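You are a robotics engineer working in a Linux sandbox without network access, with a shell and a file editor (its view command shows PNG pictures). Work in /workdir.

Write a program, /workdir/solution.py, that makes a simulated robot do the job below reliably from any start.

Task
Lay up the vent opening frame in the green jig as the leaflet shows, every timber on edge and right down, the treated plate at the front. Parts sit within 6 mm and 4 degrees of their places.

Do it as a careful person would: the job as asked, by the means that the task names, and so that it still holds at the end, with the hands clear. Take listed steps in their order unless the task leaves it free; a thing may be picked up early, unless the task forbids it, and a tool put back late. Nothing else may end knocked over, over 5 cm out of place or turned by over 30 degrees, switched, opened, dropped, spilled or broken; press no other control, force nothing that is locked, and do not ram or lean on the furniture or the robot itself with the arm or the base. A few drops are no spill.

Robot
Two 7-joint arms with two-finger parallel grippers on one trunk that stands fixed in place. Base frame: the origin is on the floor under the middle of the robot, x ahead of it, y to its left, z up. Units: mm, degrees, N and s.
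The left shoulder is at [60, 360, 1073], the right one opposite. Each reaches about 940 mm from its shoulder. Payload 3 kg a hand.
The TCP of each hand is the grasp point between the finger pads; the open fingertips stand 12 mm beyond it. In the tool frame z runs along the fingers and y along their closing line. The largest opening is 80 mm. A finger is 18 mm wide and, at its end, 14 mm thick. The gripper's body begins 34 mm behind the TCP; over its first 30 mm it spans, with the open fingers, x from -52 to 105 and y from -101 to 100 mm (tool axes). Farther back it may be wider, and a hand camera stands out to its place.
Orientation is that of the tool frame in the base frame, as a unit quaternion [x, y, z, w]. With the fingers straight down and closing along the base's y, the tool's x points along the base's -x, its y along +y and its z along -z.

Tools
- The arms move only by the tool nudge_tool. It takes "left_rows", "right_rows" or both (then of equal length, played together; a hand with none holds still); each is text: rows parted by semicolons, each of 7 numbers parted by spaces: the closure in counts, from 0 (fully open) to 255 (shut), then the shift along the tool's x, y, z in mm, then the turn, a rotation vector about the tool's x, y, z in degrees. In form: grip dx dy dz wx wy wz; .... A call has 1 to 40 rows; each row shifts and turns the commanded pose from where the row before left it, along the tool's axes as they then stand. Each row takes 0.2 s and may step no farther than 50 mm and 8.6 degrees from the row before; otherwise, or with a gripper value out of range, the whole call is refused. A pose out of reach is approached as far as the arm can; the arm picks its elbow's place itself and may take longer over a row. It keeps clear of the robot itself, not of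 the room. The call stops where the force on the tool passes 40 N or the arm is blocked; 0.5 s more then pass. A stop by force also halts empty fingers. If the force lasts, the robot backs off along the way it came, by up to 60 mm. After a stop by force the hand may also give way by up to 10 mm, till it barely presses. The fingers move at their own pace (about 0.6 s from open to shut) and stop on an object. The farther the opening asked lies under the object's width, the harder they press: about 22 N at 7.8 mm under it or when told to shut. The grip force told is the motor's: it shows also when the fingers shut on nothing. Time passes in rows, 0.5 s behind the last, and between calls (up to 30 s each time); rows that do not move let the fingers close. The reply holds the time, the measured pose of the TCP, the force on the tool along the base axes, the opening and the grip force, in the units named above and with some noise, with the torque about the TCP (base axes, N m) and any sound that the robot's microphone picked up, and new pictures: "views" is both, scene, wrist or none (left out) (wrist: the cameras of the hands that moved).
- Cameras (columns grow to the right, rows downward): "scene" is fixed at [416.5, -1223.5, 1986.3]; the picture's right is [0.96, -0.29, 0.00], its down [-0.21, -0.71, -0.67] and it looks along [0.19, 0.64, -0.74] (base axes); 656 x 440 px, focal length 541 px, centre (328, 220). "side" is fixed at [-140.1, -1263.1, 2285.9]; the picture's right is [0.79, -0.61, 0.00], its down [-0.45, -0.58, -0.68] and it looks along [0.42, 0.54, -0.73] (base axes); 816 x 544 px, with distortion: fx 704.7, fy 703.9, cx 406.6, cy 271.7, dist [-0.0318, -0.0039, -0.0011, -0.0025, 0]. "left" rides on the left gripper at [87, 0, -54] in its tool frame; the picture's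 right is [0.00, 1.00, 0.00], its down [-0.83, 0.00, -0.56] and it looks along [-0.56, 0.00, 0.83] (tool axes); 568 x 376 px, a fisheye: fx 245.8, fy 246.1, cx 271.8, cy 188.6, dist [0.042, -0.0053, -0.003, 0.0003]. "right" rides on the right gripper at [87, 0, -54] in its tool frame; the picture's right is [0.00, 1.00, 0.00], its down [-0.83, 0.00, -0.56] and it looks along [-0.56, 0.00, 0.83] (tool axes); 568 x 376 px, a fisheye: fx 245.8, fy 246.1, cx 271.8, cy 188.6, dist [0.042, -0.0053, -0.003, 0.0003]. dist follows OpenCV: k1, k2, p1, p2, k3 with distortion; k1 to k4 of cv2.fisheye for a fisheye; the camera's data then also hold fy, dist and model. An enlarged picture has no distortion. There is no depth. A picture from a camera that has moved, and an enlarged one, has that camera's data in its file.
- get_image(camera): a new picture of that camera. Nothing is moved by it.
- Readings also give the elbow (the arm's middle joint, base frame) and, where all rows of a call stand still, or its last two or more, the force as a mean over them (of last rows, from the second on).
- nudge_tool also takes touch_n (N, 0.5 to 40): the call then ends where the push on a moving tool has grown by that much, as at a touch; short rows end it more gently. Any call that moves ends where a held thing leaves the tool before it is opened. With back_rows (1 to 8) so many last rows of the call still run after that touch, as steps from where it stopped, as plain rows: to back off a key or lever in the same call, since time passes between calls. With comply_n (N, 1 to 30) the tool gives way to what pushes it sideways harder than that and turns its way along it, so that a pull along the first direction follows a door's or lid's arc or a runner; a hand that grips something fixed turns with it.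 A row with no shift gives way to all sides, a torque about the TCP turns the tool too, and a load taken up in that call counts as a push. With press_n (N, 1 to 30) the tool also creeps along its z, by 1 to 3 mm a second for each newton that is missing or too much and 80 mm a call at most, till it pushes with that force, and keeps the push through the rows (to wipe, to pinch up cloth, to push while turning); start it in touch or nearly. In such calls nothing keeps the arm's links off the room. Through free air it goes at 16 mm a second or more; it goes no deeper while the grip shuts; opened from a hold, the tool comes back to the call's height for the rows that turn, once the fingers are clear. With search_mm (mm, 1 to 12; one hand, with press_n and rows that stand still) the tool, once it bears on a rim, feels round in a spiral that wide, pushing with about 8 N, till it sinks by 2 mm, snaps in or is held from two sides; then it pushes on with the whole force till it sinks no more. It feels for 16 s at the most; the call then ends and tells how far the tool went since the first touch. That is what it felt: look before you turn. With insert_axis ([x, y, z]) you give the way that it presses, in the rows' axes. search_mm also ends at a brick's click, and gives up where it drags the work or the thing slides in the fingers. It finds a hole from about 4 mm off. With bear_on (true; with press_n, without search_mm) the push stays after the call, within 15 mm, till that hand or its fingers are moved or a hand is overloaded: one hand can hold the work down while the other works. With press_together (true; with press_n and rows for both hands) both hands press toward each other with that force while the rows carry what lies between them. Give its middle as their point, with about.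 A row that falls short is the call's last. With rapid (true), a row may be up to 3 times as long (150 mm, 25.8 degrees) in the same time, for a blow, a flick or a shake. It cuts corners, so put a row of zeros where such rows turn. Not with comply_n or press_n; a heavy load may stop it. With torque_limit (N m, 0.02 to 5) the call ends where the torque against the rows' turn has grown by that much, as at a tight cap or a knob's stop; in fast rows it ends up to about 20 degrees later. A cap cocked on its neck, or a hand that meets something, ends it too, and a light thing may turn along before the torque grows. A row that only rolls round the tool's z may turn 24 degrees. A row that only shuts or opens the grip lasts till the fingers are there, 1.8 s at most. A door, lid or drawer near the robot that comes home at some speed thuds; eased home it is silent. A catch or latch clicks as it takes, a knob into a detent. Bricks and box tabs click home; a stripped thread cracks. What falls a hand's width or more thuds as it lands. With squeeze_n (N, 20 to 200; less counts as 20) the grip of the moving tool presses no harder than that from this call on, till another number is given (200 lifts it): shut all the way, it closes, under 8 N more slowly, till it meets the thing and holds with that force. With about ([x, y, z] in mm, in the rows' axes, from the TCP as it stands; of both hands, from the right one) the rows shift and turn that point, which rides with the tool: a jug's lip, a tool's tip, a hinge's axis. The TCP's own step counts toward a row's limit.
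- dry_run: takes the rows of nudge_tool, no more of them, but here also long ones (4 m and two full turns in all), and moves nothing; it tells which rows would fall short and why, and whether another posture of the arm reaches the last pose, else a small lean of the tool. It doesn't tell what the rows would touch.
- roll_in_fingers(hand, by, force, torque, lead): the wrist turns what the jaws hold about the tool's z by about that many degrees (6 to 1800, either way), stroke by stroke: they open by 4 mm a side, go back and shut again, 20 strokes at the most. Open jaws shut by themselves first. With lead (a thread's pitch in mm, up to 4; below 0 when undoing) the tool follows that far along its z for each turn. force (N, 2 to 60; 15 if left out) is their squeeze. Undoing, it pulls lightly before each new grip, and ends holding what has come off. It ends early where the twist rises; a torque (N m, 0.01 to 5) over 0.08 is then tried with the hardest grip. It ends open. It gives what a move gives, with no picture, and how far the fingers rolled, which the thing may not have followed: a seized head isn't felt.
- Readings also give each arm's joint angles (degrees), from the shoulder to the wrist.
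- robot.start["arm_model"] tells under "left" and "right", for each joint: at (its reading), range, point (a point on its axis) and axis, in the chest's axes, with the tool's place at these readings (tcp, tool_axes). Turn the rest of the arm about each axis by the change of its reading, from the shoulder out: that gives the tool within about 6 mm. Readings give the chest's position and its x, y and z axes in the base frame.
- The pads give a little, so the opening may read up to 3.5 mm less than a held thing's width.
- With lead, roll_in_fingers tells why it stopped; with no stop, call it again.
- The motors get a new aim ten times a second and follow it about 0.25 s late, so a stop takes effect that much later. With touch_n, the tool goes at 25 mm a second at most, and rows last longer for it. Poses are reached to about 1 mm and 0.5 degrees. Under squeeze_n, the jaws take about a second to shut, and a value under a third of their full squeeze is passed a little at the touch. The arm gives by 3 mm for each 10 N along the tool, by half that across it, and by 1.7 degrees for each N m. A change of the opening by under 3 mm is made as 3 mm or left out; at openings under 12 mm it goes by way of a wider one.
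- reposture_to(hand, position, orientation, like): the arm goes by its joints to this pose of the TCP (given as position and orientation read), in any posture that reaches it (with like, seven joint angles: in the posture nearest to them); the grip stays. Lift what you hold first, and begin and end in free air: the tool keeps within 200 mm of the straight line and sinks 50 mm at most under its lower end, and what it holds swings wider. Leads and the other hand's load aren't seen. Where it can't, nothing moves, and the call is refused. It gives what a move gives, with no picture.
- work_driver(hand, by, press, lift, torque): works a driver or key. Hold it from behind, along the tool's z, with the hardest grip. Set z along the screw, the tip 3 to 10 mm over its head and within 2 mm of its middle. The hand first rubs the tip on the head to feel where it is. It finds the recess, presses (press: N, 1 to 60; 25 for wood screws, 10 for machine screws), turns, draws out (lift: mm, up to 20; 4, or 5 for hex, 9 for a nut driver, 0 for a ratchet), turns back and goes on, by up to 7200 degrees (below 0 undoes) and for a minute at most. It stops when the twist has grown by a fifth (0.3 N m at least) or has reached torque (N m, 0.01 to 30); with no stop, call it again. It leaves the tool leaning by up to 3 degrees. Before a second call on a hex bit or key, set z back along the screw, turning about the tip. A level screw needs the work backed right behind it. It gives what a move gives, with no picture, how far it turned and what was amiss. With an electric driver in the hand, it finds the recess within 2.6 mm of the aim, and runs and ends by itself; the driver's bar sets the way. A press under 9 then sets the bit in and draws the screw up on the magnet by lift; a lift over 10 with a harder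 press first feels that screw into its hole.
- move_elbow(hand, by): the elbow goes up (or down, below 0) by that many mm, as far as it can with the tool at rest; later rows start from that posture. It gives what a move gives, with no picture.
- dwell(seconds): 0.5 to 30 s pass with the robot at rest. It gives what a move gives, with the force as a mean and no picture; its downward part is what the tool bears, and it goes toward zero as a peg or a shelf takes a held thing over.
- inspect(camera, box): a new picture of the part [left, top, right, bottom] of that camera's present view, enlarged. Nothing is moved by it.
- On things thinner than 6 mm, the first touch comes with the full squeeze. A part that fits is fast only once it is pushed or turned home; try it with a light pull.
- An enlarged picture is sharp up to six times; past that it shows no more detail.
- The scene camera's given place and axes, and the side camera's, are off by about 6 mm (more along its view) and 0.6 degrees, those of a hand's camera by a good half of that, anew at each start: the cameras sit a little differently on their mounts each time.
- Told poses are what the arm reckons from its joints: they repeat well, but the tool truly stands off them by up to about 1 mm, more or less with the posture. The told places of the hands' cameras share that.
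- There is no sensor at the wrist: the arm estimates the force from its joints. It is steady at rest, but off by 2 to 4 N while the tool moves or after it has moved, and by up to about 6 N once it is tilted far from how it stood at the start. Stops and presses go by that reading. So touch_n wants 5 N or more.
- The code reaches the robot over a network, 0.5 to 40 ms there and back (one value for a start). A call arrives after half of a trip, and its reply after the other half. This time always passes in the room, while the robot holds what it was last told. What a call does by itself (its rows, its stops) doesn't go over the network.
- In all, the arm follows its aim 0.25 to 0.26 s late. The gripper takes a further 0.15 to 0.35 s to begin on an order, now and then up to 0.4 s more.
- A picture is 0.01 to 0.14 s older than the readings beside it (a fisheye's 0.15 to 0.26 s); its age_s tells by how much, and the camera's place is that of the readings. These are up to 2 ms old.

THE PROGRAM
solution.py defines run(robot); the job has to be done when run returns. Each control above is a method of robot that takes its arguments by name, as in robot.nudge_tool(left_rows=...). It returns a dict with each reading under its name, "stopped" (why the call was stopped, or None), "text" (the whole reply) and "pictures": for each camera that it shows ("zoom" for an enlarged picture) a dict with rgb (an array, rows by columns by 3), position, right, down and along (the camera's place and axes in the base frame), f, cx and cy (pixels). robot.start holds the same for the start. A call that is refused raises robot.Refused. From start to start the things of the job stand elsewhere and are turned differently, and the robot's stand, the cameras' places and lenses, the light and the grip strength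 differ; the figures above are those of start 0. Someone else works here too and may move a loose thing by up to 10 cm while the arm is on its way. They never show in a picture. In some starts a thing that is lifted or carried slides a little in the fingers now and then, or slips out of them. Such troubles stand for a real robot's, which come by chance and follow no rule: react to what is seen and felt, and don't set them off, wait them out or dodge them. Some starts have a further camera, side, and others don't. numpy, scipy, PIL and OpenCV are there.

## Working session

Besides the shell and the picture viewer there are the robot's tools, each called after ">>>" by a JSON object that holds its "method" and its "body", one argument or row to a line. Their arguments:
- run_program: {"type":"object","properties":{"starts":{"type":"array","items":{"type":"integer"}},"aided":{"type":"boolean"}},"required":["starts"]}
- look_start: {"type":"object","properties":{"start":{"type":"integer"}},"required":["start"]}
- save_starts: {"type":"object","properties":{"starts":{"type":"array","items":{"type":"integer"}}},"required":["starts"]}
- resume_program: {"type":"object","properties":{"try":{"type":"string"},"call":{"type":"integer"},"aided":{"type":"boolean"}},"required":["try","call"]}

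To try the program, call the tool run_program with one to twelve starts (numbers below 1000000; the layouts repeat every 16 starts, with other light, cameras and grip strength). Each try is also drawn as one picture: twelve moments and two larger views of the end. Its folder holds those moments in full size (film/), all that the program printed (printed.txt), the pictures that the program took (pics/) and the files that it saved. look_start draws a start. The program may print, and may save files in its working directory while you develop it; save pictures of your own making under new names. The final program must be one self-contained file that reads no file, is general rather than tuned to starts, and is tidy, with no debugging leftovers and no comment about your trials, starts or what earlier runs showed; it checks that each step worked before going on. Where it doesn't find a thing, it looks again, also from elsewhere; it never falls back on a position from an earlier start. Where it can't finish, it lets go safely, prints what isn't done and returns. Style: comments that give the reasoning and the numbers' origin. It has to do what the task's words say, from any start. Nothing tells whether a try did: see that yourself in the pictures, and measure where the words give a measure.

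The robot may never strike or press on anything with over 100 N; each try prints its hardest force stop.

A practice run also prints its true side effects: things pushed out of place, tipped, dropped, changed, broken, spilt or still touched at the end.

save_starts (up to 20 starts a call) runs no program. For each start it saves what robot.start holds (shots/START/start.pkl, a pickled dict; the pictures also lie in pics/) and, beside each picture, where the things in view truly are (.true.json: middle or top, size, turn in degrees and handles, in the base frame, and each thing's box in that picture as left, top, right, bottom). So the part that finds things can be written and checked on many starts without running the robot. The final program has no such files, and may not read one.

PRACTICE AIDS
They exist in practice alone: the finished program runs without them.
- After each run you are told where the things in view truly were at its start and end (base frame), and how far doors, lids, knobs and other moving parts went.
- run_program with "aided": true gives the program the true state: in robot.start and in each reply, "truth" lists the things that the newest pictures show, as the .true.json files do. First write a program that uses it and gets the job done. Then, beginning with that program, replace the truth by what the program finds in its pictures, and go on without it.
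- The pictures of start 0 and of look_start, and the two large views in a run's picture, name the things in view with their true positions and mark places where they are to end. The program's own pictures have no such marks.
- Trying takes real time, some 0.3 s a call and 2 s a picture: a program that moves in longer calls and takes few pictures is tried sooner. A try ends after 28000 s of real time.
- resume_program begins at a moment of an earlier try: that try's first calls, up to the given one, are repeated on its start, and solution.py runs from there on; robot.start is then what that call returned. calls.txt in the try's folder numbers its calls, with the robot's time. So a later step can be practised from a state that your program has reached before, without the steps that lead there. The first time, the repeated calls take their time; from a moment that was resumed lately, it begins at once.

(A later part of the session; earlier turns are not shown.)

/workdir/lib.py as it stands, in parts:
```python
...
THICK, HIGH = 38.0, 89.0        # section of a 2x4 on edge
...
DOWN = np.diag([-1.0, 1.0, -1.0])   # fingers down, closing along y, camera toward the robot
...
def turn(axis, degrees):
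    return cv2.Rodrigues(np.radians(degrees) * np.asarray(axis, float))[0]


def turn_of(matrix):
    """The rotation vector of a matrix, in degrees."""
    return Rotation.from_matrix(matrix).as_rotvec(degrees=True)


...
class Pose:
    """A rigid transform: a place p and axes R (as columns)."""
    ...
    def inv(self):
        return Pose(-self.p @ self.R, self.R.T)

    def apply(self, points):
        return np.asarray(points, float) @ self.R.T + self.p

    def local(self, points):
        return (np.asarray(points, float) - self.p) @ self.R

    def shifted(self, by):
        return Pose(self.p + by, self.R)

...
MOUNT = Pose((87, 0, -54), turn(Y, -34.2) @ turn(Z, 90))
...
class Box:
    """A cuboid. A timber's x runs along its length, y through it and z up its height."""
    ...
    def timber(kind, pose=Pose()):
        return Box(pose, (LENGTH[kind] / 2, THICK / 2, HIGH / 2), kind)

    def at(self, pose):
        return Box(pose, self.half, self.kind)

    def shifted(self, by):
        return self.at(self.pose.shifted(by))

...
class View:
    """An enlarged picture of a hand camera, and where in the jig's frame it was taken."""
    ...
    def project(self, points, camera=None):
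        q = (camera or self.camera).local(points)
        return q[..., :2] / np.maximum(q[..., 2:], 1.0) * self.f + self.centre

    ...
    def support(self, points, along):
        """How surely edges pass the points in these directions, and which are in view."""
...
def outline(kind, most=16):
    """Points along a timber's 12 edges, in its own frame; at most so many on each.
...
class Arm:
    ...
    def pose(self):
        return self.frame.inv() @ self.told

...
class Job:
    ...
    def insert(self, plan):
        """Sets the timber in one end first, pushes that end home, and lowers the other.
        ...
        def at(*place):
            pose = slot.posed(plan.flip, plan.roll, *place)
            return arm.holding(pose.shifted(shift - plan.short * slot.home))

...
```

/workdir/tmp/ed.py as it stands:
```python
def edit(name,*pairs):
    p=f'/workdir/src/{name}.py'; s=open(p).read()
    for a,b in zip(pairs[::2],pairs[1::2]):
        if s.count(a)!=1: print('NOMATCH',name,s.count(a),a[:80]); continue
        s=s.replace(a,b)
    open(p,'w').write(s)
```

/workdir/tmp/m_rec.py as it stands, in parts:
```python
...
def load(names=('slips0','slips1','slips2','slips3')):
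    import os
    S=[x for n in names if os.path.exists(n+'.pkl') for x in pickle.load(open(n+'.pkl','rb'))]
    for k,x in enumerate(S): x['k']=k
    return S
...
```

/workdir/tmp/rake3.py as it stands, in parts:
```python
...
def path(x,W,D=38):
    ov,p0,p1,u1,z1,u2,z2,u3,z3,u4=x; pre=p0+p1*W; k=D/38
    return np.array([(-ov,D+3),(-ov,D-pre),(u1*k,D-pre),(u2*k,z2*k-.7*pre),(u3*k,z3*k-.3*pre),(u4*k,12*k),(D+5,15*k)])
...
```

```bash
cd /workdir; cat src/f_plan.py
```

```text
# ---------------------------------------------------------------- planning

DIP = 12.0                      # how deep an end is set in before it is pushed home
SHORT = 27.0                    # room for an open finger between a timber and its neighbour
LEANS = range(-30, 31, 5)       # of a hand that grips, about its closing line
DEPTHS = (18, 12, 8, 4)         # of its TCP under the top of the timber
HEADROOM = 24.0                 # under a carried timber, which may slide in the fingers


class Slot:
    """A timber's place in the jig, and the way into it.

    The end that points toward goes in first, at the height entry, where the timber first
    meets something; it is then aside by so many mm from the wall that it comes to lie beside.
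    """

    def __init__(self, step, kind, x, y, toward, beside, entry, aside):
        self.step, self.kind, self.toward, self.beside = step, kind, toward, beside
        self.entry, self.aside = entry, aside
        self.sideways = np.cross(Z, toward)
        self.box = Box.timber(kind, Pose((x, y, HIGH / 2), axes_from(toward, self.sideways)))
        self.shaft = Box(self.box.pose.shifted(HIGH * Z), self.box.half + (0, 0, HIGH - 5))
        # Leading by two dips keeps the other end a dip clear. A cripple's far end is free.
        self.tilt = 0.0 if kind == "cripple" else np.degrees(2 * DIP / LENGTH[kind])
        self.home = toward if kind == "cripple" else beside     # the way in which it can slide

    def posed(self, flip, roll, height, along=0.0, across=0.0, tilt=0.0):
        """The timber on its way in. It rolls toward the robot where the arm is too short."""
        foot = self.box.pose.p * (1, 1, 0)
        pose = self.box.pose @ Pose(R=turn(Z, flip))
        pose = pose.turned(Y, -roll, foot - X * THICK / 2)
        pose = pose.turned(self.sideways, tilt, foot + self.toward * self.box.half[0] + Z * DIP)
        return pose.shifted(Z * height + along * self.toward + across * self.beside)

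    def holds(self, timber):
        """Whether the timber sits here: within 6 mm and 4 degrees, less what the eye may err."""
        return (np.linalg.norm(timber.pose.p - self.box.pose.p) < 5 and self.aligned(timber, 3)
                and timber.heights()[1] < HIGH + 4)

    def aligned(self, timber, degrees):
        cosines = abs(np.diag(self.box.pose.R.T @ timber.pose.R))
        return timber.kind == self.kind and cosines.min() > np.cos(np.radians(degrees))

    def lacks(self, timber):
        """How far the timber has yet to slide to be home; 0 if that wouldn't bring it here."""
        way = self.box.pose.p - timber.pose.p
        short = way @ self.home
        near = 0 < short < 60 and np.linalg.norm(way - short * self.home) < 7
        return short if near and self.aligned(timber, 15) else 0

    def overhang(self, timber):
        """How far the timber has to slide lengthwise for a raised end to drop in; or else 0."""
        along, across, up = self.box.pose.local(timber.pose.p)
        near = abs(along) < self.box.half[0] and abs(across) < 60 and up > 4
        return along if near and self.aligned(timber, 15) else 0


# In the leaflet's order. The places follow from the jig, with 1 mm of play at every joint.
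SLOTS = [Slot(1, "sole plate", -162, 0, Y, -X, RIM, 0),
         Slot(2, "top plate", 162, 0, -Y, X, RIM, 3),
         Slot(3, "king stud", 0, -222, -X, -Y, HIGH, 3),
         Slot(3, "king stud", 0, 222, -X, Y, HIGH, 3),
         Slot(4, "header", 123, 0, -Y, X, HIGH, 4),
         Slot(5, "header", 84, 0, -Y, X, HIGH, 4),
         Slot(6, "jack stud", -39, 183, -X, Y, HIGH, 4),
         Slot(6, "jack stud", -39, -183, -X, -Y, HIGH, 4),
         Slot(7, "cripple", -107, 144, -X, Y, HIGH, 4),
         Slot(7, "cripple", -107, -144, -X, -Y, HIGH, 4),
         Slot(8, "cripple", -107, 0, -X, 0 * Y, HIGH, 0),
         Slot(9, "sill", -52, 0, -Y, -X, HIGH, 4)]
FRAME = [slot.box for slot in SLOTS]

Grasp = collections.namedtuple("Grasp", "cost tool opening")   # the tool in the timber's frame


class Carry(collections.namedtuple("Carry", "cost arm timber grasp goal slot flip roll short way",
                                   defaults=(None, 0, 0, 0, None))):
    """A timber is lifted, and taken to above its slot or to a free spot."""

    def contact(self):
        return self.timber.pose @ self.grasp.tool

    def end(self):
        return self.goal.p

    def room(self):
        last = self.slot.posed(self.flip, self.roll, 0) if self.slot else self.goal
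        return (lift(self.timber) + hand_boxes(self.contact(), self.grasp.opening)
                + [self.timber.at(last)] + hand_boxes(last @ self.grasp.tool, self.grasp.opening))


def upright(timber):
    """The pose of the same timber, its axes relabelled so that z doesn't point down."""
    return timber.pose @ Pose(R=turn(X, 180 * (timber.pose.R[2, 2] < 0)))


def face_up(timber):
    """In the timber's frame, axes whose z stands on the face to grip it from, and its size in them.

    That is its top edge, but a cripple fits the jaws however it lies.
    """
    axis = abs(timber.pose.R[2]).argmax() if timber.kind == "cripple" else 2
    axes = np.roll(np.eye(3), axis - 2, 0) @ turn(X, 180 * (timber.pose.R[2, axis] < 0))
    return Pose(R=axes), abs(axes.T) @ timber.half


def lift(timber):
    """The room that it takes to lift the timber."""
    return [timber.shifted(height * Z) for height in (12, 40, 80)]


def grasps(arm, timber, solids, leans=LEANS):
    """The grasps by which the arm can lift the timber, cheapest first.

    A deep grip from straight above the middle is best. Leaning the hand and gripping off the
    middle gain reach.
    """
    face, half = face_up(timber)
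    up = (timber.pose @ face).R[:, 2]
    if up[2] < 0.55 or gaps(lift(timber), solids).min() < -4:
        return []
    found = []
    for across in np.flatnonzero(half[:2] < 38):
        width, length = 2 * half[across], 2 * half[1 - across]
        # The pads hold about 0.12 N m against swinging.
        offsets = [u for u in (0, -10, 10, -20, 20, -28, 28)
                   if abs(u) * LENGTH[timber.kind] * WEIGHT < 90 and abs(u) < length / 2 - 12]
        options = []
        for spin, lean, depth, offset in itertools.product((0, 180), leans, DEPTHS, offsets):
            tool = (face @ Pose(R=turn(Z, 90 * (1 - across) + spin))
                    @ Pose((offset, 0, half[2] - depth), DOWN @ turn(Y, lean)))
            pose = timber.pose @ tool
            if pose.R[2, 2] < -0.6 and arm.reaches(pose) and arm.reaches(pose.shifted(70 * Z)):
                cost = 0.4 * abs(lean) + 18 - depth + 4 * max(12 - depth, 0) + 0.6 * abs(offset)
                options.append((cost + 0.1 * (width - THICK), tool, pose, pose.shifted(35 * up)))
        for play in (14, 9, 6):
            if not options:
                break
            opening = min(width + play, 80)
            costs, tools, poses, before = zip(*options)
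            room = np.minimum(hand_room(poses, opening, solids), hand_room(before, opening, solids))
            # The fingers' backs may ease a neighbour aside by a little, but their tips must fit.
            free = (room > (0.5, 0.5, -3, -3, 3, 3, 3, 3, 3)).all(1)
            free &= hand_room(poses, opening, [timber])[:, 4:].min(1) > 3
            found += [Grasp(costs[i] + 0.5 * (14 - play) + 3 * max(4 - room[i, 2:4].min(), 0),
                            tools[i], opening) for i in np.flatnonzero(free)]
            options = list(itertools.compress(options, ~free))
    return sorted(found, key=lambda grasp: grasp.cost)


def release_height(tool, solids, opening):
    """How far above this pose the hand must stay, as its fingers don't fit between timbers."""
    free = hand_room([tool.shifted(h * Z) for h in range(45)], opening, solids).min(1) > 2
    return free.argmax() if free.any() else np.inf


def effort(arm, timber, grasp, goal):
    """The cost of a grasp, and of carrying and turning the timber with it."""
    first, last = (arm.twist((pose @ grasp.tool).R) for pose in (timber.pose, goal))
    return (grasp.cost + 0.1 * abs(first - last) + 0.02 * abs(first)
            + 0.1 * np.linalg.norm(goal.p - timber.pose.p)
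            + 0.03 * np.linalg.norm(goal.p - arm.shoulder))


def into_slot(arm, timber, options, slot, solids):
    """The plans that take the timber straight to the slot, if that is free.

    Where a neighbour leaves no room for a finger, the timber is stood a finger's width short
    of its place, to be pushed home. Where there is no room for that either, its neighbours
    guide it down the last bit.
    """
    if gaps([slot.shaft], solids).min() < -4:
        return
    slides = gaps([slot.shaft.shifted(-SHORT * slot.home)], solids).min() > -4
    for grasp, flip in itertools.product(options, (0, 180)):
        opening = min(round(timber.at(Pose()).extent(grasp.tool.R[:, 1])) + 10, 80)
        for short, roll in itertools.product((0, SHORT)[:1 + slides],
                                             (0, 3, 6, 9, 12) if slot.toward[1] else (0,)):
            above, rest = (slot.posed(flip, roll, *place).shifted(-short * slot.home) for place in
                           ((slot.entry + HEADROOM + 5, -4, -slot.aside, slot.tilt), (0,)))
            if arm.reaches(above @ grasp.tool) and arm.reaches(rest @ grasp.tool):
                drop = release_height(rest @ grasp.tool, solids, opening)
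                if drop < (1 if slides else 30):
                    cost = effort(arm, timber, grasp, above) + 1.5 * roll + 0.5 * drop + 0.7 * short
                    yield Carry(cost, arm, timber, grasp, above, slot, flip, roll, short)
                    break


def free_spots(timber, solids, area, helper):
    """Where the timber could be put down, each with a price; the nearer the helper arm the less.

    They lie on the bench beside the jig. If that is full, the vent block serves as a shelf.
    """
    face, half = face_up(timber)
    (x0, y0), (x1, y1) = area
    headings = (0, -15, 15, -30, 30, 90)
    places = [((x, y, BENCH), heading) for x in np.arange(x0, x1, 20) for y in np.arange(y0, y1, 15)
              for heading in headings if abs(y) > BOARD[1] + 30] + [((16, 0, RIM), 90)]
    spots = [timber.at(Pose(foot + half[2] * Z, turn(Z, heading)) @ face.inv())
             for foot, heading in places]
    things = [solid for solid in solids if solid is not TABLE]
    room = np.concatenate([gaps(spots[i:i + 500], things).min(1)
                           for i in range(0, len(spots), 500)])
    room[-1] = gaps(spots[-1:], [solid for solid in solids if solid not in FIXED]).min()
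    # Within 740 mm of its shoulder, an arm takes a timber from straight above.
    middles = np.array([spot.pose.p for spot in spots])
    prices = 2 * np.maximum(np.linalg.norm((middles - helper.shoulder)[:, :2], axis=1) - 740, 0)
    # A fallen cripple is to be taken up by a hand that leans low, and is 220 mm wide.
    prices += 2 * np.maximum((35 if timber.tilt() < 55 else 110) - room, 0)
    prices += 1.5 * np.maximum(x0 + 100 - middles[:, 0], 0)     # a fall there may end on the floor
    prices[-1] += 150
    order = np.argsort(prices + 0.1 * np.linalg.norm(middles - timber.pose.p, axis=1))
    return [(prices[i], spots[i]) for i in order if room[i] > 14]


def onto_spots(arm, timber, options, spots, solids):
    """The best few plans that put the timber down, for each of up to 20 well separated spots."""
    def plans(price, spot):
        for grasp, flip in itertools.product(options[:12], (0, 180)):
            over = 180 * ((spot.pose @ grasp.tool).R[2, 2] > 0)     # the held end goes on top
            goal = spot.pose.turned(Z, flip, spot.pose.p) @ Pose(R=turn(X, over))
            down = goal @ grasp.tool
            if (down.R[2, 2] < -0.55 and arm.reaches(down) and arm.reaches(down.shifted(130 * Z))
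                    and hand_room([down], grasp.opening, solids).min() > 4):
                yield Carry(price + effort(arm, timber, grasp, goal), arm, timber, grasp, goal)

    found = {}
    for price, spot in spots:
        cell = (*np.rint(spot.pose.p / 50), *np.rint(1.5 * spot.pose.R[0]))
        if len(found) < 20 and cell not in found and (some := list(plans(price, spot))):
            found[cell] = sorted(some, key=lambda plan: plan.cost)[:3]
    return sum(found.values(), [])


def route(arm, timber, tool, goal, solids):
    """The timber's poses from where it is to above the goal, as low as is safe.

    It turns before it travels if it can: across the rows it has the most to rest on. To
    swing clear of the leaflet it may first have to be drawn toward the robot. One from the
    front goes inward first, so that it wouldn't fall off the bench. A cripple would tumble,
    even out of reach, so it stays low as far toward the middle of the bench as there is room.
    """
    def raised(pose, level):
        return pose.shifted(Z * max(level - timber.at(pose).heights()[0], 0))

    def clear(one, other):
        tools = [arm.between(one @ tool, other @ tool, part) for part in np.linspace(0, 1, 25)]
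        sagging = [timber.at((t @ tool.inv()).shifted((9 - HEADROOM) * Z)) for t in tools]
        return (all(map(arm.reaches, tools)) and gaps(sagging, solids).min() > 8
                and hand_room(tools, width, solids).min() > 8)

    def onward(origin):
        pulls = {min(origin.p[0] + 90, 0), 0, 70, 140}
        ways = [(level + max(0.8 * pull, 0.1 * pull) + part, level, pull, part)
                for level, pull, part in itertools.product(levels, pulls, (0, 0.5, 1))]
        for _, level, pull, part in sorted(ways):
            start, end = raised(origin, level), raised(goal, level)
            back = start.shifted(-pull * X)
            middle = raised(Pose([*(back.p + part * (end.p - back.p))[:2], 0], end.R), level)
            if clear(back, middle) and clear(middle, end) and (not pull or clear(start, back)):
                return start, back, middle, end
        return None

    width = round(timber.at(Pose()).extent(tool.R[:, 1]))
    lowest = max(timber.heights()[0] + HEADROOM, BENCH + 2 * HEADROOM)
    levels = {round(max(solid.heights()[1] + HEADROOM, lowest)) for solid in solids}
    plain = onward(timber.pose)
    low = timber.pose.shifted(HEADROOM * Z)
    inward = np.clip(low.p[0], -90, 0) - low.p[0]
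    if plain and timber.kind == "cripple" and abs(inward) > 20:
        for drawn in (low.shifted(share * inward * X) for share in (1, 0.5, 0.25)):
            if clear(low, drawn) and (way := onward(drawn)) and clear(drawn, way[0]):
                return low, drawn, *way
    return plain
```

```bash
cd /workdir; cat tmp/hand_set.py; cat > tmp/hand_t.py <<'EOF'
import sys,pickle,numpy as np,cv2,itertools
sys.path.insert(0,'/workdir')
import lib
from lib import *
S=pickle.load(open('/workdir/tmp/hand_set.pkl','rb'))
def view(s):
    d=s['view']; pic=dict(d['meta'],rgb=cv2.imread('/workdir/'+s['file'])[:,:,::-1].copy())
    v=lib.View(pic,d['tcp'],d['opening'],lib.Pose(*d['frame']),d['error']); v.rgb=pic['rgb']; return v
def held(s):
    return Box.timber(s['kind'],Pose((s['u'],0,44.5-s['d']),DOWN@turn(Y,s['L'])).inv())
def measure(f,h,v,pushed):
    now,score=f(h,v,pushed)
    swing=turn_of(now.pose.R@h.pose.R.T)[1]
    sw=Pose(R=turn(Y,swing))@h.pose
    slide=(now.pose.p-sw.p)@(-h.pose.R[:,2])
    return slide,swing,score
if __name__=='__main__':
    for i,s in enumerate(S):
        if abs(s['old'][1])>1.2 or s['old'][2]<0.3: print(i,s['run'],s['n'],s['kind'],s['d'],s['L'],s['u'],s['k'],s['old'],s['view']['stack'][-3:])
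EOF
OMP_NUM_THREADS=1 python tmp/hand_t.py
```

```text
import sys; sys.path.insert(0,'/workdir')
import re,glob,pickle,os,numpy as np,rv
os.chdir('/workdir'); out=[]; rng=np.random.default_rng(0)
for f in sorted(glob.glob('runs/0[4-6]*/log.txt')):
    d=os.path.dirname(f)
    if not os.path.exists(d+'/dbg.pkl') or int(d[5:8]) in (61,62,63,64,65): continue
    try: r=rv.Run(d)
    except Exception as e: continue
    if len(r.files)!=len(r.views): continue
    idx={v['n']:i for i,v in enumerate(r.views)}; cur=None
    for l in open(f):
        m=re.search(r'PICK \w+ ([a-z ]+) \[.*\] h\S+ t(\S+) .* d(\d+) L(\S+) u(\S+) o',l)
        if m: cur=dict(kind=m[1],t=float(m[2]),d=float(m[3]),L=float(m[4]),u=float(m[5]),k=0,keep=rng.random()); continue
        if 'feel True' in l or 'MISHAP' in l: cur=None
        m=re.search(r'^ *(\d+) .*hold slide (\S+) swing (\S+) score (\S+)',l)
        if m and cur and cur['t']<1 and cur['k']<2 and int(m[1]) in idx:
            cur['k']+=1
            if cur['L']<=-10 or cur['L']>=10 and cur['keep']<.6 or cur['keep']<0.12:
                out.append(dict(cur,run=d[5:],n=int(m[1]),old=tuple(map(float,m.groups()[1:])),view=r.views[idx[int(m[1])]],file=r.files[idx[int(m[1])]]))
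pickle.dump(out,open('tmp/hand_set.pkl','wb'))
import collections; print(len(out),sorted(collections.Counter((x['L'],x['d']) for x in out).items()))
19 044_start48 1074 jack stud 12.0 -30.0 28.0 1 (21.8, 3.8, 0.02) ['carry', 'check_hold', 'picture']
20 044_start48 1077 jack stud 12.0 -30.0 28.0 2 (29.7, 9.3, 0.02) ['set_down', 'check_hold', 'picture']
41 044_start52 668 jack stud 18.0 -25.0 -28.0 1 (0.1, -15.1, 0.02) ['carry', 'check_hold', 'picture']
42 044_start52 672 jack stud 18.0 -25.0 -28.0 2 (14.8, 3.4, 0.03) ['set_down', 'check_hold', 'picture']
43 044_start53 157 sole plate 18.0 -10.0 0.0 1 (1.0, 0.0, 0.25) ['carry', 'check_hold', 'picture']
65 046_start66 318 header 18.0 -10.0 0.0 1 (1.8, 0.2, 0.29) ['carry', 'check_hold', 'picture']
87 047_start65 137 top plate 18.0 -10.0 0.0 2 (1.7, 2.3, 0.29) ['insert', 'check_hold', 'picture']
97 047_start76 353 jack stud 18.0 -15.0 28.0 2 (-3.5, -1.9, 0.33) ['set_down', 'check_hold', 'picture']
102 047_start78 455 header 12.0 -10.0 0.0 1 (-0.2, -1.4, 0.33) ['carry', 'check_hold', 'picture']
107 047_start79 133 top plate 18.0 -10.0 0.0 1 (-0.0, -0.4, 0.26) ['carry', 'check_hold', 'picture']
108 047_start79 136 top plate 18.0 -10.0 0.0 2 (0.5, 0.4, 0.27) ['insert', 'check_hold', 'picture']
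118 047_start81 607 sill 12.0 -15.0 0.0 2 (-0.0, 1.3, 0.35) ['insert', 'check_hold', 'picture']
135 048_start89 157 top plate 12.0 -15.0 10.0 1 (-0.3, 0.2, 0.27) ['carry', 'check_hold', 'picture']
136 048_start89 160 top plate 12.0 -15.0 10.0 2 (1.2, 11.2, 0.34) ['insert', 'check_hold', 'picture']
150 048_start94 385 header 18.0 -10.0 0.0 1 (-0.5, 1.0, 0.25) ['carry', 'check_hold', 'picture']
154 048_start94 496 jack stud 18.0 -10.0 0.0 1 (0.5, 0.4, 0.29) ['carry', 'check_hold', 'picture']
168 051_start1019 229 header 18.0 -10.0 0.0 1 (1.5, 1.3, 0.28) ['carry', 'check_hold', 'picture']
200 055_start300 516 jack stud 18.0 -15.0 20.0 1 (-0.5, 0.7, 0.23) ['carry', 'check_hold', 'picture']
201 055_start300 519 jack stud 18.0 -15.0 20.0 2 (13.4, 11.0, 0.28) ['set_down', 'check_hold', 'picture']
203 055_start301 153 top plate 18.0 -5.0 0.0 2 (-2.0, -0.1, 0.28) ['insert', 'check_hold', 'picture']
215 055_start302 642 jack stud 12.0 -20.0 -20.0 1 (-1.1, 5.7, 0.42) ['carry', 'check_hold', 'picture']
246 055_start310 208 top plate 18.0 -5.0 0.0 2 (-0.0, -0.1, 0.28) ['insert', 'check_hold', 'picture']
299 056_start330 164 top plate 18.0 -5.0 0.0 1 (-1.5, 1.9, 0.32) ['carry', 'check_hold', 'picture']
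310 056_start331 355 header 12.0 0.0 0.0 2 (1.5, 1.8, 0.36) ['insert', 'check_hold', 'picture']
313 058_start403 133 top plate 18.0 -10.0 0.0 1 (0.7, 0.2, 0.29) ['carry', 'check_hold', 'picture']
323 066_start459 229 header 18.0 -10.0 0.0 1 (-1.0, -0.5, 0.26) ['carry', 'check_hold', 'picture']
324 066_start459 232 header 18.0 -10.0 0.0 2 (4.8, 15.6, 0.29) ['insert', 'check_hold', 'picture']
325 066_start459 419 header 12.0 -15.0 0.0 1 (8.6, 15.2, 0.35) ['carry', 'check_hold', 'picture']
329 066_start459 579 header 18.0 -10.0 0.0 1 (-1.0, -0.9, 0.27) ['carry', 'check_hold', 'picture']
```

```bash
cd /workdir; cat > tmp/hand_v.py <<'EOF'
from hand_t import *
import data
def draw(i,f=lib.in_fingers):
    s=S[i]; v=view(s); h=held(s); im=v.rgb.copy()
    now,sc=f(h,v,False)
    for t,c in ((h,(0,255,0)),(now,(255,0,0))):
        points, along, one, other, chamfer = outline(t.kind, 64)
        top = (np.maximum(one[:, 2], other[:, 2]) > 0) & (abs(points[:, 0]) < 150)
        upward = one[:, 2:] > 0
        outer = (points - chamfer * np.where(upward, one, other))[top]
        for q in v.project(t.pose.apply(outer)):
            if abs(q).max()<3000: cv2.circle(im,tuple(q.astype(int).tolist()),3,c,-1)
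    im[v.free==0]=(im[v.free==0]*0.6).astype(np.uint8)
    cv2.putText(im,f"{i} {s['kind']} L{s['L']} d{s['d']} "+str(np.round(measure(f,h,v,False),2)),(5,25),0,0.7,(255,255,0),2)
    return cv2.resize(im,(480,480))
if __name__=='__main__':
    ims=[draw(int(a)) for a in sys.argv[1:]]
    while len(ims)%3: ims.append(ims[0]*0)
    cv2.imwrite('/workdir/tmp/hv.png',np.vstack([np.hstack(ims[i:i+3]) for i in range(0,len(ims),3)])[:,:,::-1])
EOF
cd tmp; OMP_NUM_THREADS=1 python hand_v.py 324 325 136 201 215 310
```

```text
(no output)
```

View /workdir/tmp/hv.png

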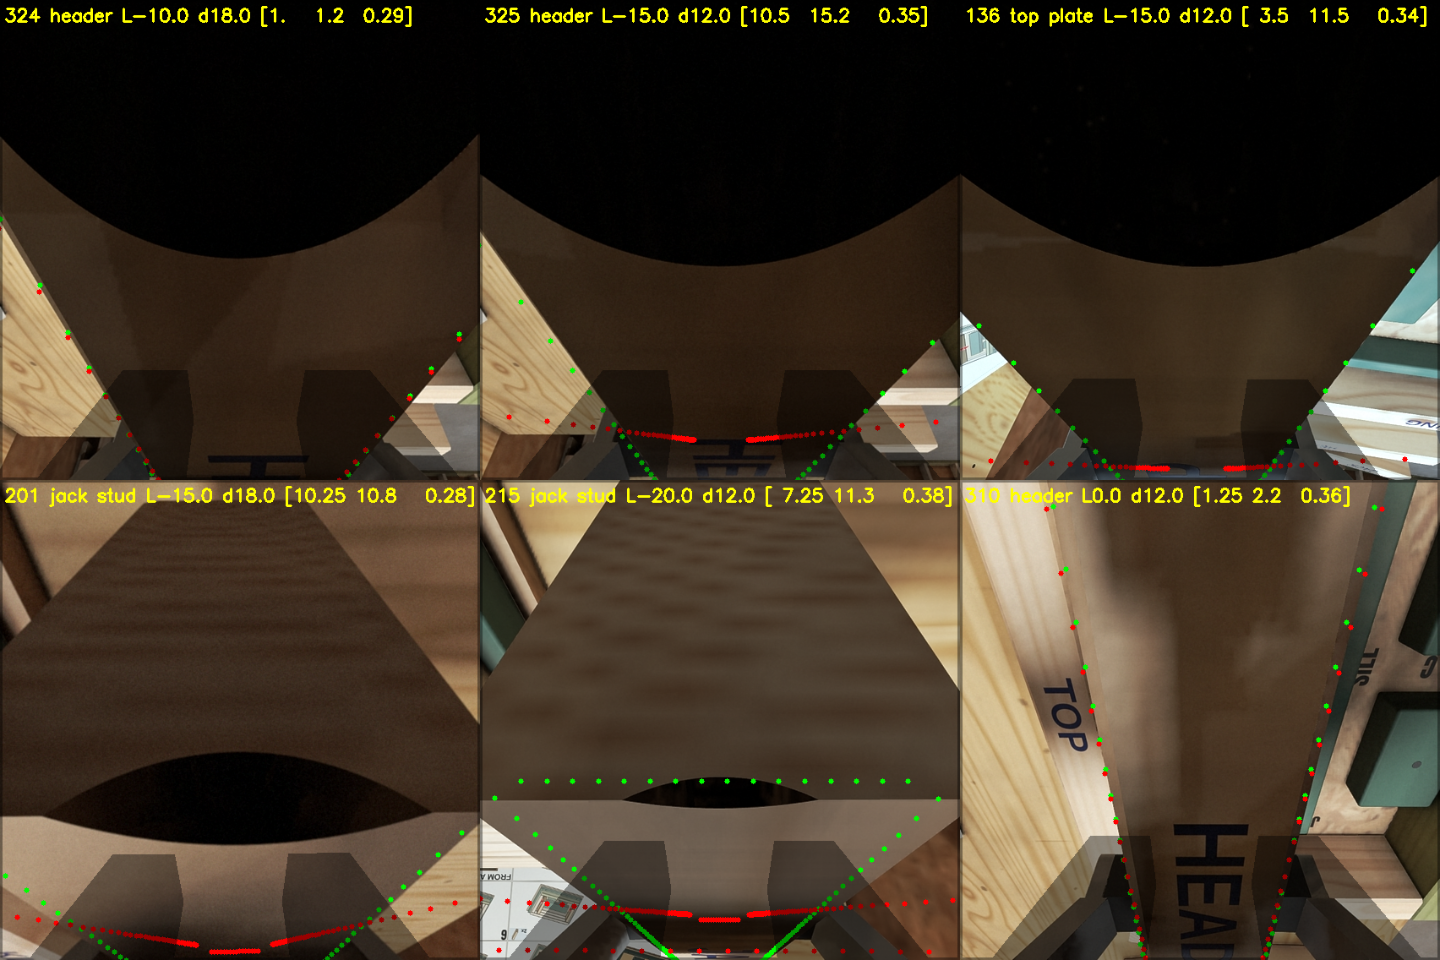

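```bash
cd /workdir/tmp; cat > hand_e.py <<'EOF'
from hand_t import *
import time
def make(minh=8,reg=30,most=64,prior=60,both=False):
  def f(held, view, pushed):
    points, along, one, other, chamfer = outline(held.kind, most)
    top = (np.maximum(one[:, 2], other[:, 2]) > 0) & (abs(points[:, 0]) < 150)
    upward = one[:, 2:] > 0
    outer = (points - chamfer * np.where(upward, one, other))[top]
    inner = (points - chamfer * np.where(upward, other, one))[top]
    down = -held.pose.R[:, 2]
    def best(slides, swings, skews):
        play = np.outer(np.arange(-0.9, 1, 0.3), Y)
        moves = (np.outer(slides, down)[:, None] + play).reshape(-1, 1, 3)
        found = []
        for swing, skew in itertools.product(swings, skews):
            swung = Pose(R=turn(Y, swing) @ turn(down, skew)) @ held.pose
            way = along[top] @ swung.R.T
            outline_seen, seen = view.support(swung.apply(outer) + moves, way)
            chamfer_seen, _ = view.support(swung.apply(inner) + moves, way)
            scores = ((2 * outline_seen + chamfer_seen) * seen).sum(1) / (3 * seen.sum(1) + reg)
            scores *= swung.local(MOUNT.p - moves[:, 0])[:, 2] > HIGH / 2 + minh
            k = scores.argmax()
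            found.append((scores[k] * (1 - abs(swing) / prior), moves[k, 0] @ down, swing))
        return max(found)
    _, slide, swing = best(np.arange(-8 if pushed else -1, 24, 0.5), np.arange(-15, 15.1, 0.5), [0])
    score, slide, swing = best(slide + np.arange(-2, 2.1, 0.25), swing + np.arange(-2, 2.1, 0.2), np.arange(-0.6, 0.7, 0.2))
    return held.at((Pose(R=turn(Y, swing)) @ held.pose).shifted(slide * down)), score
  return f
V={'old':make(minh=-999),'h12':make(minh=12),'h12r15':make(minh=12,reg=15),'h12m128':make(minh=12,most=128)}
if __name__=='__main__':
    names=sys.argv[1].split(','); out={}
    for i,s in enumerate(S):
        if s['L']>-10 and i%3: continue
        v=view(s); h=held(s)
        for n in names:
            t=time.process_time(); out[n,i]=(*measure(V[n],h,v,False),time.process_time()-t)
    pickle.dump(out,open('he_%s.pkl'%sys.argv[1],'wb'))
EOF
export OMP_NUM_THREADS=1; (python hand_e.py old,h12m128 & python hand_e.py h12,h12r15; wait)
cat > hand_r.py <<'EOF'
import pickle,glob,numpy as np
S=pickle.load(open('hand_set.pkl','rb')); out={}
for f in glob.glob('he_*.pkl'): out.update(pickle.load(open(f,'rb')))
for n in sorted({k[0] for k in out}):
    I=[k[1] for k in out if k[0]==n]; A=np.array([out[n,i] for i in I]); ok=A[:,2]>=0.25
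    print(n,len(I),'accepted',ok.sum(),'sw>1.2',(ok&(abs(A[:,1])>1.2)).sum(),'sw>2.5',(ok&(abs(A[:,1])>2.5)).sum(),'rms',A[ok,1].std().round(2),'score pct',np.percentile(A[:,2],(5,25,50)).round(2),'t',A[:,3].mean().round(2))
    print('   ',[(i,S[i]['L'],S[i]['d'],*np.round(out[n,i][:3],2).tolist()) for i in I if abs(out[n,i][1])>1.2 and out[n,i][2]>0.2])
EOF
python hand_r.py
```

```text
h12 221 accepted 209 sw>1.2 4 sw>2.5 0 rms 0.39 score pct [0.25 0.34 0.41] t 0.84
    [(87, -10.0, 18.0, 2.75, 2.4, 0.29), (105, -10.0, 12.0, 1.25, 1.4, 0.39), (118, -15.0, 12.0, 0.5, 1.4, 0.35), (128, -10.0, 12.0, 0.75, 1.3, 0.32)]
h12m128 221 accepted 211 sw>1.2 1 sw>2.5 0 rms 0.3 score pct [0.35 0.44 0.5 ] t 1.32
    [(97, -15.0, 18.0, -3.0, -2.0, 0.2), (136, -15.0, 12.0, 1.25, 1.2, 0.39), (201, -15.0, 18.0, -3.0, -2.0, 0.25)]
h12r15 221 accepted 212 sw>1.2 5 sw>2.5 0 rms 0.42 score pct [0.34 0.45 0.5 ] t 0.64
    [(87, -10.0, 18.0, 2.75, 2.4, 0.41), (97, -15.0, 18.0, -3.0, -2.0, 0.22), (105, -10.0, 12.0, 1.25, 1.4, 0.48), (118, -15.0, 12.0, 0.5, 1.4, 0.46), (128, -10.0, 12.0, 0.75, 1.3, 0.41), (201, -15.0, 18.0, -3.0, -2.0, 0.27)]
old 221 accepted 213 sw>1.2 12 sw>2.5 8 rms 2.4 score pct [0.26 0.35 0.41] t 0.84
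    [(87, -10.0, 18.0, 2.75, 2.4, 0.29), (97, -15.0, 18.0, 6.25, 10.3, 0.23), (105, -10.0, 12.0, 1.25, 1.4, 0.39), (118, -15.0, 12.0, 0.5, 1.4, 0.35), (128, -10.0, 12.0, 0.75, 1.3, 0.32), (136, -15.0, 12.0, 3.5, 11.5, 0.34), (158, -15.0, 18.0, 4.75, 11.7, 0.32), (201, -15.0, 18.0, 10.25, 10.8, 0.28), (215, -20.0, 12.0, 7.25, 11.3, 0.38), (216, -20.0, 12.0, -2.75, 5.9, 0.46), (325, -15.0, 12.0, 10.5, 15.2, 0.35), (326, -15.0, 12.0, 10.25, 15.4, 0.33), (330, -10.0, 18.0, 6.5, 15.8, 0.33)]
```

```bash
cd /workdir/tmp; sed -i "s/^V={.*/V={'old':make(minh=-999),'h8m128':make(minh=8,most=128),'h10m128':make(minh=10,most=128),'h12m128':make(minh=12,most=128)}/" hand_e.py
export OMP_NUM_THREADS=1; (python hand_e.py h8m128 & python hand_e.py h10m128; wait); python hand_r.py | grep -A1 m128
```

```text
h10m128 221 accepted 212 sw>1.2 1 sw>2.5 0 rms 0.28 score pct [0.35 0.44 0.5 ] t 1.57
    [(136, -15.0, 12.0, 1.25, 1.2, 0.39)]
--
h12m128 221 accepted 211 sw>1.2 1 sw>2.5 0 rms 0.3 score pct [0.35 0.44 0.5 ] t 1.32
    [(97, -15.0, 18.0, -3.0, -2.0, 0.2), (136, -15.0, 12.0, 1.25, 1.2, 0.39), (201, -15.0, 18.0, -3.0, -2.0, 0.25)]
--
h8m128 221 accepted 212 sw>1.2 1 sw>2.5 0 rms 0.28 score pct [0.35 0.44 0.5 ] t 1.55
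    [(136, -15.0, 12.0, 1.25, 1.2, 0.39)]
```

```bash
cd /workdir/tmp; cat > hand_p.py <<'EOF'
from hand_e import *
rng=np.random.default_rng(1); n=sys.argv[1]; E=[]
for i,s in enumerate(S):
    sw,sl=rng.choice([-8,-4,4,8]),rng.choice([-4,0,6])
    if i%3 or s['L']<-15: continue
    v=view(s); h=held(s)
    prior=h.at((Pose(R=turn(Y,-sw))@h.pose).shifted(sl*h.pose.R[:,2]))
    now,score=V[n](prior,v,True)
    e=turn_of(now.pose.R@h.pose.R.T)[1]; d=(now.pose.p-h.pose.p)@(-h.pose.R[:,2])
    E.append((i,s['L'],s['d'],sw,sl,round(e,1),round(d,1),round(score,2)))
A=np.array(E); ok=A[:,7]>=.25
print(n,len(A),'accepted',ok.sum(),'err>1.5',(ok&(abs(A[:,5])>1.5)).sum(),'rms',A[ok,5].std().round(2)); print([e for e in np.array(E).tolist() if abs(e[5])>1.5 or e[7]<.25])
EOF
export OMP_NUM_THREADS=1; (python hand_p.py old & python hand_p.py h10m128; wait)
```

```text
old 120 accepted 119 err>1.5 13 rms 3.44
[[3.0, 25.0, 12.0, 8.0, 6.0, -1.9, -3.1, 0.42], [84.0, 25.0, 12.0, 8.0, 6.0, -1.6, -1.6, 0.42], [87.0, -10.0, 18.0, -4.0, -4.0, 2.5, 3.0, 0.29], [96.0, -15.0, 18.0, 4.0, -4.0, -4.1, -3.8, 0.14], [105.0, -10.0, 12.0, -4.0, 0.0, 1.8, 1.7, 0.38], [114.0, -10.0, 12.0, -8.0, 6.0, 1.8, 1.9, 0.36], [150.0, -10.0, 18.0, -8.0, 6.0, 22.3, 13.7, 0.38], [186.0, 0.0, 18.0, -4.0, 6.0, 1.6, 2.7, 0.43], [201.0, -15.0, 18.0, -8.0, 0.0, 11.4, 4.9, 0.32], [258.0, -15.0, 12.0, -8.0, -4.0, 11.2, -3.1, 0.5], [291.0, 20.0, 18.0, 8.0, -4.0, -1.9, -1.8, 0.3], [294.0, 0.0, 18.0, -4.0, 0.0, 2.5, -0.5, 0.37], [324.0, -10.0, 18.0, -4.0, 0.0, 18.0, 10.7, 0.38], [330.0, -10.0, 18.0, -4.0, -4.0, 18.3, 11.0, 0.38]]
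h10m128 120 accepted 119 err>1.5 5 rms 0.84
[[87.0, -10.0, 18.0, -4.0, -4.0, 3.2, 4.0, 0.38], [96.0, -15.0, 18.0, 4.0, -4.0, -4.3, -4.0, 0.2], [102.0, -10.0, 12.0, 8.0, 6.0, -2.5, -2.0, 0.4], [114.0, -10.0, 12.0, -8.0, 6.0, 1.6, 1.7, 0.42], [291.0, 20.0, 18.0, 8.0, -4.0, -1.6, -1.5, 0.32], [294.0, 0.0, 18.0, -4.0, 0.0, 2.1, 0.7, 0.45]]
```

```bash
cd /workdir/tmp; python - <<'EOF'
from ed import edit
edit('d_timbers',
"    points, along, one, other, chamfer = outline(held.kind, 64)\n",
"    points, along, one, other, chamfer = outline(held.kind, 128)\n",
"""            scores = ((2 * outline_seen + chamfer_seen) * seen).sum(1) / (3 * seen.sum(1) + 30)
""",
"""            scores = ((2 * outline_seen + chamfer_seen) * seen).sum(1) / (3 * seen.sum(1) + 30)
            # Seen edge-on, from under 10 mm above it, the face would fit any shadow's border.
            scores *= swung.local(MOUNT.p - moves[:, 0])[:, 2] > HIGH / 2 + 10
""")
edit('e_arm',"# A true fit scores 0.3 and more,","# A true fit scores 0.35 and more,")
EOF
cd ..; cat tmp/lg.sh; sh tmp/lg.sh 066_start459 215 470 | cut -c1-220 | head -120
```

```text
# lg.sh RUN from to: compact log
grep -E "${4:-STROKE|MISHAP|loose|PICK|HOME|missing \['|stop:|STUCK}" runs/$1/log.txt | awk -v a=$2 -v b=$3 '$1>=a && $1<=b' | sed -E 's/^ *([0-9]+) +[0-9]+ +/\1 /; /STROKE|PICK/s/err \[[^]]*\] yaw [-0-9.]+ truetilt [0-9]+//; s/([0-9])\.[0-9]?([] ])/\1\2/g; s/  +/ /g; s/\[ /[/g; s/ \]/]/g' | cut -c1-150
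237 stop: stopped in row 12 (right hand): the force on the tool changed by as much as was asked; the commanded pose now [0 0 -3]
241 HOME right header [96 0 44] h-90 t0 err [-2 -4 -43] yaw 0 truetilt 13
244 stop: stopped in row 5 (right hand): the force on the tool changed by as much as was asked; the commanded pose now l [0 1 2]
244 MISHAP the fingers met something [96 0 44]
263 loose header [96 3 88] h90 t12 err [-1 -0 0] yaw 0 truetilt 13
263 PICK right header [96 3 88] h90 t12 d18 L0 u0 o52 r0 -> slot [92 1 174]
296 PICK right header [96 0 44] h-90 t0 d18 L0 u0 o52 r0 -> slot [92 1 174]
320 PICK right header [96 0 44] h-90 t0 d18 L5 u0 o52 r0 -> slot [92 1 174]
344 PICK right header [96 0 44] h-90 t0 d18 L0 u10 o52 r0 -> slot [92 1 174]
352 MISHAP a timber isn't where it was [97 0 44]
371 loose header [97 1 44] h-89 t0 err [-1 -0 0] yaw 0 truetilt 0
383 PICK right header [97 1 44] h-89 t0 d18 L5 u0 o52 r0 -> slot [92 1 174]
406 PICK right header [96 0 44] h-90 t0 d12 L-15 u0 o52 r0 -> slot [92 1 174]
427 stop: stopped in row 12 (right hand): the force on the tool changed by as much as was asked; the commanded pose now [-1 0 -4]
437 stop: stopped in row 11 (right hand): the force on the tool changed by as much as was asked; the commanded pose now [1 0 -4]
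447 stop: stopped in row 11 (right hand): the force on the tool changed by as much as was asked; the commanded pose now [1 0 -4]
457 stop: stopped in row 12 (right hand): the force on the tool changed by as much as was asked; the commanded pose now [-1 -0 -2]
460 MISHAP the header doesn't go into its place [123 0 44]
468 stop: stopped in row 6 (right hand): the force on the tool changed by as much as was asked; the commanded pose now l [0 0 -6]
```

```bash
cd /workdir; cat src/f_strokes.py
```

```text
# ---------------------------------------------------------------- strokes of the shut fingers

# One fingertip holds on wood with a friction of 1.0, but two side by side jostle and slip.
# So the hand always slants a little toward one of them.
SLANTS = (-8, 8, -16, 16, -24, 24)


class Stroke(collections.namedtuple("Stroke", "cost arm timber path sweep press later",
                                    defaults=(None, ()))):
    """The fingers go down to the path's first pose, feel for the timber at its second, and go on.

    The sweep shows the timber on its way. With press, they keep pushing down with so many N.
    Later is the room for the move that this one prepares.
    """

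    def contact(self):
        return self.path[1]

    def end(self):
        return self.sweep[-1].pose.p

    def room(self):
        hand = [box for pose in self.path for box in hand_boxes(pose, 0)]
        return [*self.sweep, *self.later, *hand]


@functools.lru_cache(None)
def fingertip(lean, slant, spin, edge):
    """The tool's pose with the front (edge 1) or back (-1) of its shut tips at the origin.

    The hand leans toward x by lean, and toward y by slant.
    """
    R = turn(Y, lean) @ turn(X, -slant) @ DOWN
    return Pose(-R @ (-9 * edge, -14 * np.sign(-slant), TIP), R @ turn(Z, spin))


def first_free(arm, timber, options, solids):
    """Of (cost, frame, points, tip), the paths with reach and room enough, cheapest first."""
    for cost, frame, points, tip in sorted(options, key=lambda option: option[0]):
        places, R = frame.apply(points + tip.p), frame.R @ tip.R
        places = np.vstack([places, places[[0, -1]] + 30 * Z, places[[0, -1]] + 70 * Z])
        if arm.reaches(Pose(places, R)):
            path = [Pose(place, R) for place in places]
            if hand_room(path[:1], 0, [timber]).min() > 2 and hand_room(path, 0, solids).min() > 2:
                yield cost, path[:-4]


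class Section:
    """A fallen timber, seen along the edge over which it is to be tipped up.

    In the frame of that edge, x points outward, away from the timber, and z up. The timber
    has a roll of 0 when it lies flat, and of 90 when it stands.
    """

    def __init__(self, timber, side):
        R = timber.pose.R
        along, through, inward = R[:, 0], R[:, 1] * np.sign(R[2, 1]), side * R[:, 2]
        self.timber, self.reach = timber, timber.half[0]
        out, up = unit(np.cross(along, Z)), unit(Z - along * along[2])
        out *= -np.sign(out @ inward)
        self.frame = Pose(timber.pose.p - (HIGH * inward + THICK * through) / 2,
                          axes_from(out, np.cross(up, out)))
        self.roll = np.degrees(np.arcsin(inward @ up))

    def rolled(self, roll, wall=np.inf):
        """The flat timber's frame at this roll. Against a wall, its edge slides inward."""
        return Pose(X * min(wall - THICK * np.sin(np.radians(roll)), 0), turn(Y, roll))

    def sweep(self, wall=np.inf):
        flat = (self.frame @ self.rolled(self.roll)).inv() @ self.timber.pose
        return [self.timber.at((self.frame @ self.rolled(roll, wall) @ flat).shifted(3 * Z))
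                for roll in np.linspace(self.roll, 90, 5)[1:]]

    def leeway(self, x, z, way, solids):
        """How far this line along the timber can go, till both its halves are borne."""
        ys, steps = np.linspace(-1, 1, 41) * (self.reach - 3), np.arange(-4, 45, 2)
        points = lattice([x], ys, [z])[:, None] + steps[:, None] * way
        met = (distances(self.frame.apply(points.reshape(-1, 3)), solids) < 0).reshape(len(ys), -1)
        free = np.where(met.any(1), steps[met.argmax(1)] - 1, 200)
        # It comes to rest on the pair of points that leaves its middle the least way.
        (one, other), (first, second) = (np.meshgrid(a[:18], a[-18:]) for a in (ys, free))
        return max(((first * other - second * one) / (other - one)).min(), 0)

    def places(self, most):
        """Where along the timber the fingers may work, and how they may slant, with the cost."""
        return [(0.12 * abs(y) + 0.6 * abs(slant) - 5, y * Y, slant)
                for y in np.linspace(-most, most, 9) * (self.reach - 20) for slant in SLANTS]

    def rakes(self, sink):
        """The tips press on the upper face by its outer edge, and draw that down and outward.

        They follow the edge's arc, inside it so as to bear on it, till the timber falls onto
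        its edge at a roll of 70 degrees; it comes up between the gripper's body and the camera.
        The path comes from a model of the section, with an arm that gives 0.5 mm a newton.
        An edge that doesn't rest on anything first sinks by so much.
        """
        press = 3 + 1.2 * WEIGHT * LENGTH[self.timber.kind]
        touch = self.rolled(self.roll + 0.8 * sink).apply((-8, 0, THICK))
        arc = [(x, 0, z - part * press)
               for x, z, part in ((5, 38, 1), (15, 31, 0.7), (18, 22, 0.3), (16, 12, 0))]
        points = np.array([touch + (14 + sink) * Z, touch, touch - press * Z,
                           *(point for point in arc if point[0] > touch[0] + 2),
                           (THICK + 5, 0, 15)]) - sink * Z
        return [(cost, self.frame, points + aside, fingertip(8, slant, 0, -1))
                for cost, aside, slant in self.places(0.6)]

    def levers(self, wall):
        """The tips take the inner side up along its arc.

        They get under its corner if that is high enough. Otherwise they lift it by friction,
        bearing on the side by 3 mm, or by 5 where it lies flat.
        """
        steps = [(part, self.rolled(self.roll + part * (85 - self.roll), wall))
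                 for part in np.linspace(0, 1, 8)]
        bear = 3 if self.roll > 20 else 5
        side = [pose.apply((bear * (1 - 0.4 * part) - HIGH, 0, THICK - 14 + min(12 * part, 4)))
                for part, pose in steps]
        under = [pose.apply((1 - HIGH, 0, 1)) + (3.5, 0, 3 * part - 10) for part, pose in steps]
        options = []
        for extra, arc, lead in ((12, side, bear), (0, under, 1.5))[:1 + (self.roll > 25)]:
            touch = arc[0] - lead * X
            points = np.array([touch - 5 * X, touch, *arc, arc[-1] + (-3, 0, 15)])
            options += [(extra + cost + 0.4 * abs(lean - 10), self.frame, points + aside,
                         fingertip(-lean, slant, spin, 1))
                        for cost, aside, slant in self.places(0.95)
                        for lean in (4, 10, 20, 30) for spin in (0, 180)]
        return options


def tippings(arm, timber, solids):
    """The strokes that stand a fallen timber up; the less sure, the more they cost.

    A rake wants free room on the outer side, and something there to land on. A lever wants a
    wall on that side, unless the timber is already a third of the way up.
    """
    for section in (Section(timber, side) for side in (-1, 1)):
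        if not -10 < section.roll < 84:
            continue
        x, _, z = section.rolled(section.roll).apply((0, 0, THICK - CHAMFER))
        gap = section.leeway(x, max(z - 5, 12), X, solids)
        ways = []
        if section.roll < 50:
            sink, land = (section.leeway(x, 0, -Z, solids) for x in (-2, THICK - 8))
            squeeze = max(-gaps(section.sweep(), solids).min() - 3, 0)
            doubt = min(2 * sink, 60) + min(1.5 * abs(land - sink), 50)
            doubt += 3 * squeeze + 20 * (squeeze > 0)
            ways.append((doubt, section.rakes(min(sink, 16)), section.sweep()))
        if gap < 5 or section.roll > 22:
            squeeze = max(-gaps(section.sweep(x + gap), solids).min() - 4, 0)
            doubt = 10 * (section.roll < 20) + (gap >= 5) * max(70 - 1.5 * section.roll, 0)
            doubt += 4 * squeeze
            ways.append((doubt, section.levers(x + gap), section.sweep(x + gap)))
        for doubt, options, sweep in ways:
            # It should come to stand well within the 800 mm that a hand pointing down reaches.
            doubt += 50 * (np.linalg.norm((sweep[-1].pose.p - arm.shoulder)[:2]) > 785)
            for cost, path in itertools.islice(first_free(arm, timber, options, solids), 4):
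                yield Stroke(doubt + cost, arm, timber, path, sweep)


def pushes(arm, timber, way, travel, solids):
    """The strokes that push a standing timber so far from behind, as low as the hand can."""
    face = timber.half[abs(way @ timber.pose.R).argmax()]
    frame = Pose(np.append(timber.pose.p[:2], timber.heights()[0]) - way * face,
                 axes_from(way, np.cross(Z, way)))
    options = [(height + 3 * lean + abs(aside), frame, lattice((-7, 0, travel), [aside], [height]),
                fingertip(-lean, 0, spin, 1))
               for height in range(20, 70, 4) for lean in (0, 8, 16)
               for aside in (0, 6, -6) for spin in (0, 180)]
    for cost, path in itertools.islice(first_free(arm, timber, options, solids), 1):
        yield Stroke(cost / 4, arm, timber, path, [timber.shifted(travel * way)])


def drags(arm, timber, way, travel, solids):
    """The strokes that drag a timber so far by pressing on its upper face.

    The tips hold on wood with a friction of 1.0, and wood on the bench with 0.43. So that it
    slides rather than tips, they press 0.45 of its height behind its leading edge, or more.
    """
    axis, along = (abs(direction @ timber.pose.R).argmax() for direction in (Z, way))
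    middle = timber.pose.apply(np.eye(3)[axis] * timber.half * np.sign(timber.pose.R[2]))
    ahead, half = timber.pose.R[:, along] * np.sign(way @ timber.pose.R[:, along]), timber.half
    bearing = np.degrees(np.arctan2(way[1], way[0]))
    options = []
    for part, heading in itertools.product((0, -0.5, 0.5, -0.85, 0.85), range(0, 360, 30)):
        off = max(min(part * (half[along] - 20), half[along] - 0.9 * half[axis]), 6 - half[along])
        frame = Pose(middle + off * ahead, turn(Z, bearing + heading))
        points = np.array([14 * Z, 0 * Z, travel * way]) @ frame.R
        options += [(20 * abs(part) + 0.5 * abs(lean) + 0.5 * abs(slant) - 4 + (heading % 90 > 0),
                     frame, points, fingertip(lean, slant, 0, np.sign(lean)))
                    for lean in range(-45, 46, 15) for slant in SLANTS[:4]]
    for cost, path in itertools.islice(first_free(arm, timber, options, solids), 1):
        yield Stroke(cost, arm, timber, path, [timber.shifted(travel * way)],
                     4 + 1.5 * WEIGHT * LENGTH[timber.kind])


def shifts(timber, solids):
    """The ways, along and across the timber, and the distances by which it is free to slide."""
    lying = timber.pose @ face_up(timber)[0]
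    for heading in (0, 90, 180, 270):
        way = turn(Z, lying.heading() + heading) @ X
        if heading % 180 == 0:      # with one end propped up, it slides up over its prop
            along = lying.R[:, 0] * np.sign(way @ lying.R[:, 0])
            way = along if along[2] > 0 else way
        travels = np.arange(4, 170, 4)
        slid = [timber.shifted(travel * way + 4 * Z) for travel in travels]
        blocked = gaps(slid, solids).min(1) < -1
        most = travels[blocked.argmax()] - 2 if blocked.any() else 160
        for travel in {min(travel, most) for travel in (20, 45, 80, 160)}:
            if travel > 4:
                yield way, travel
```

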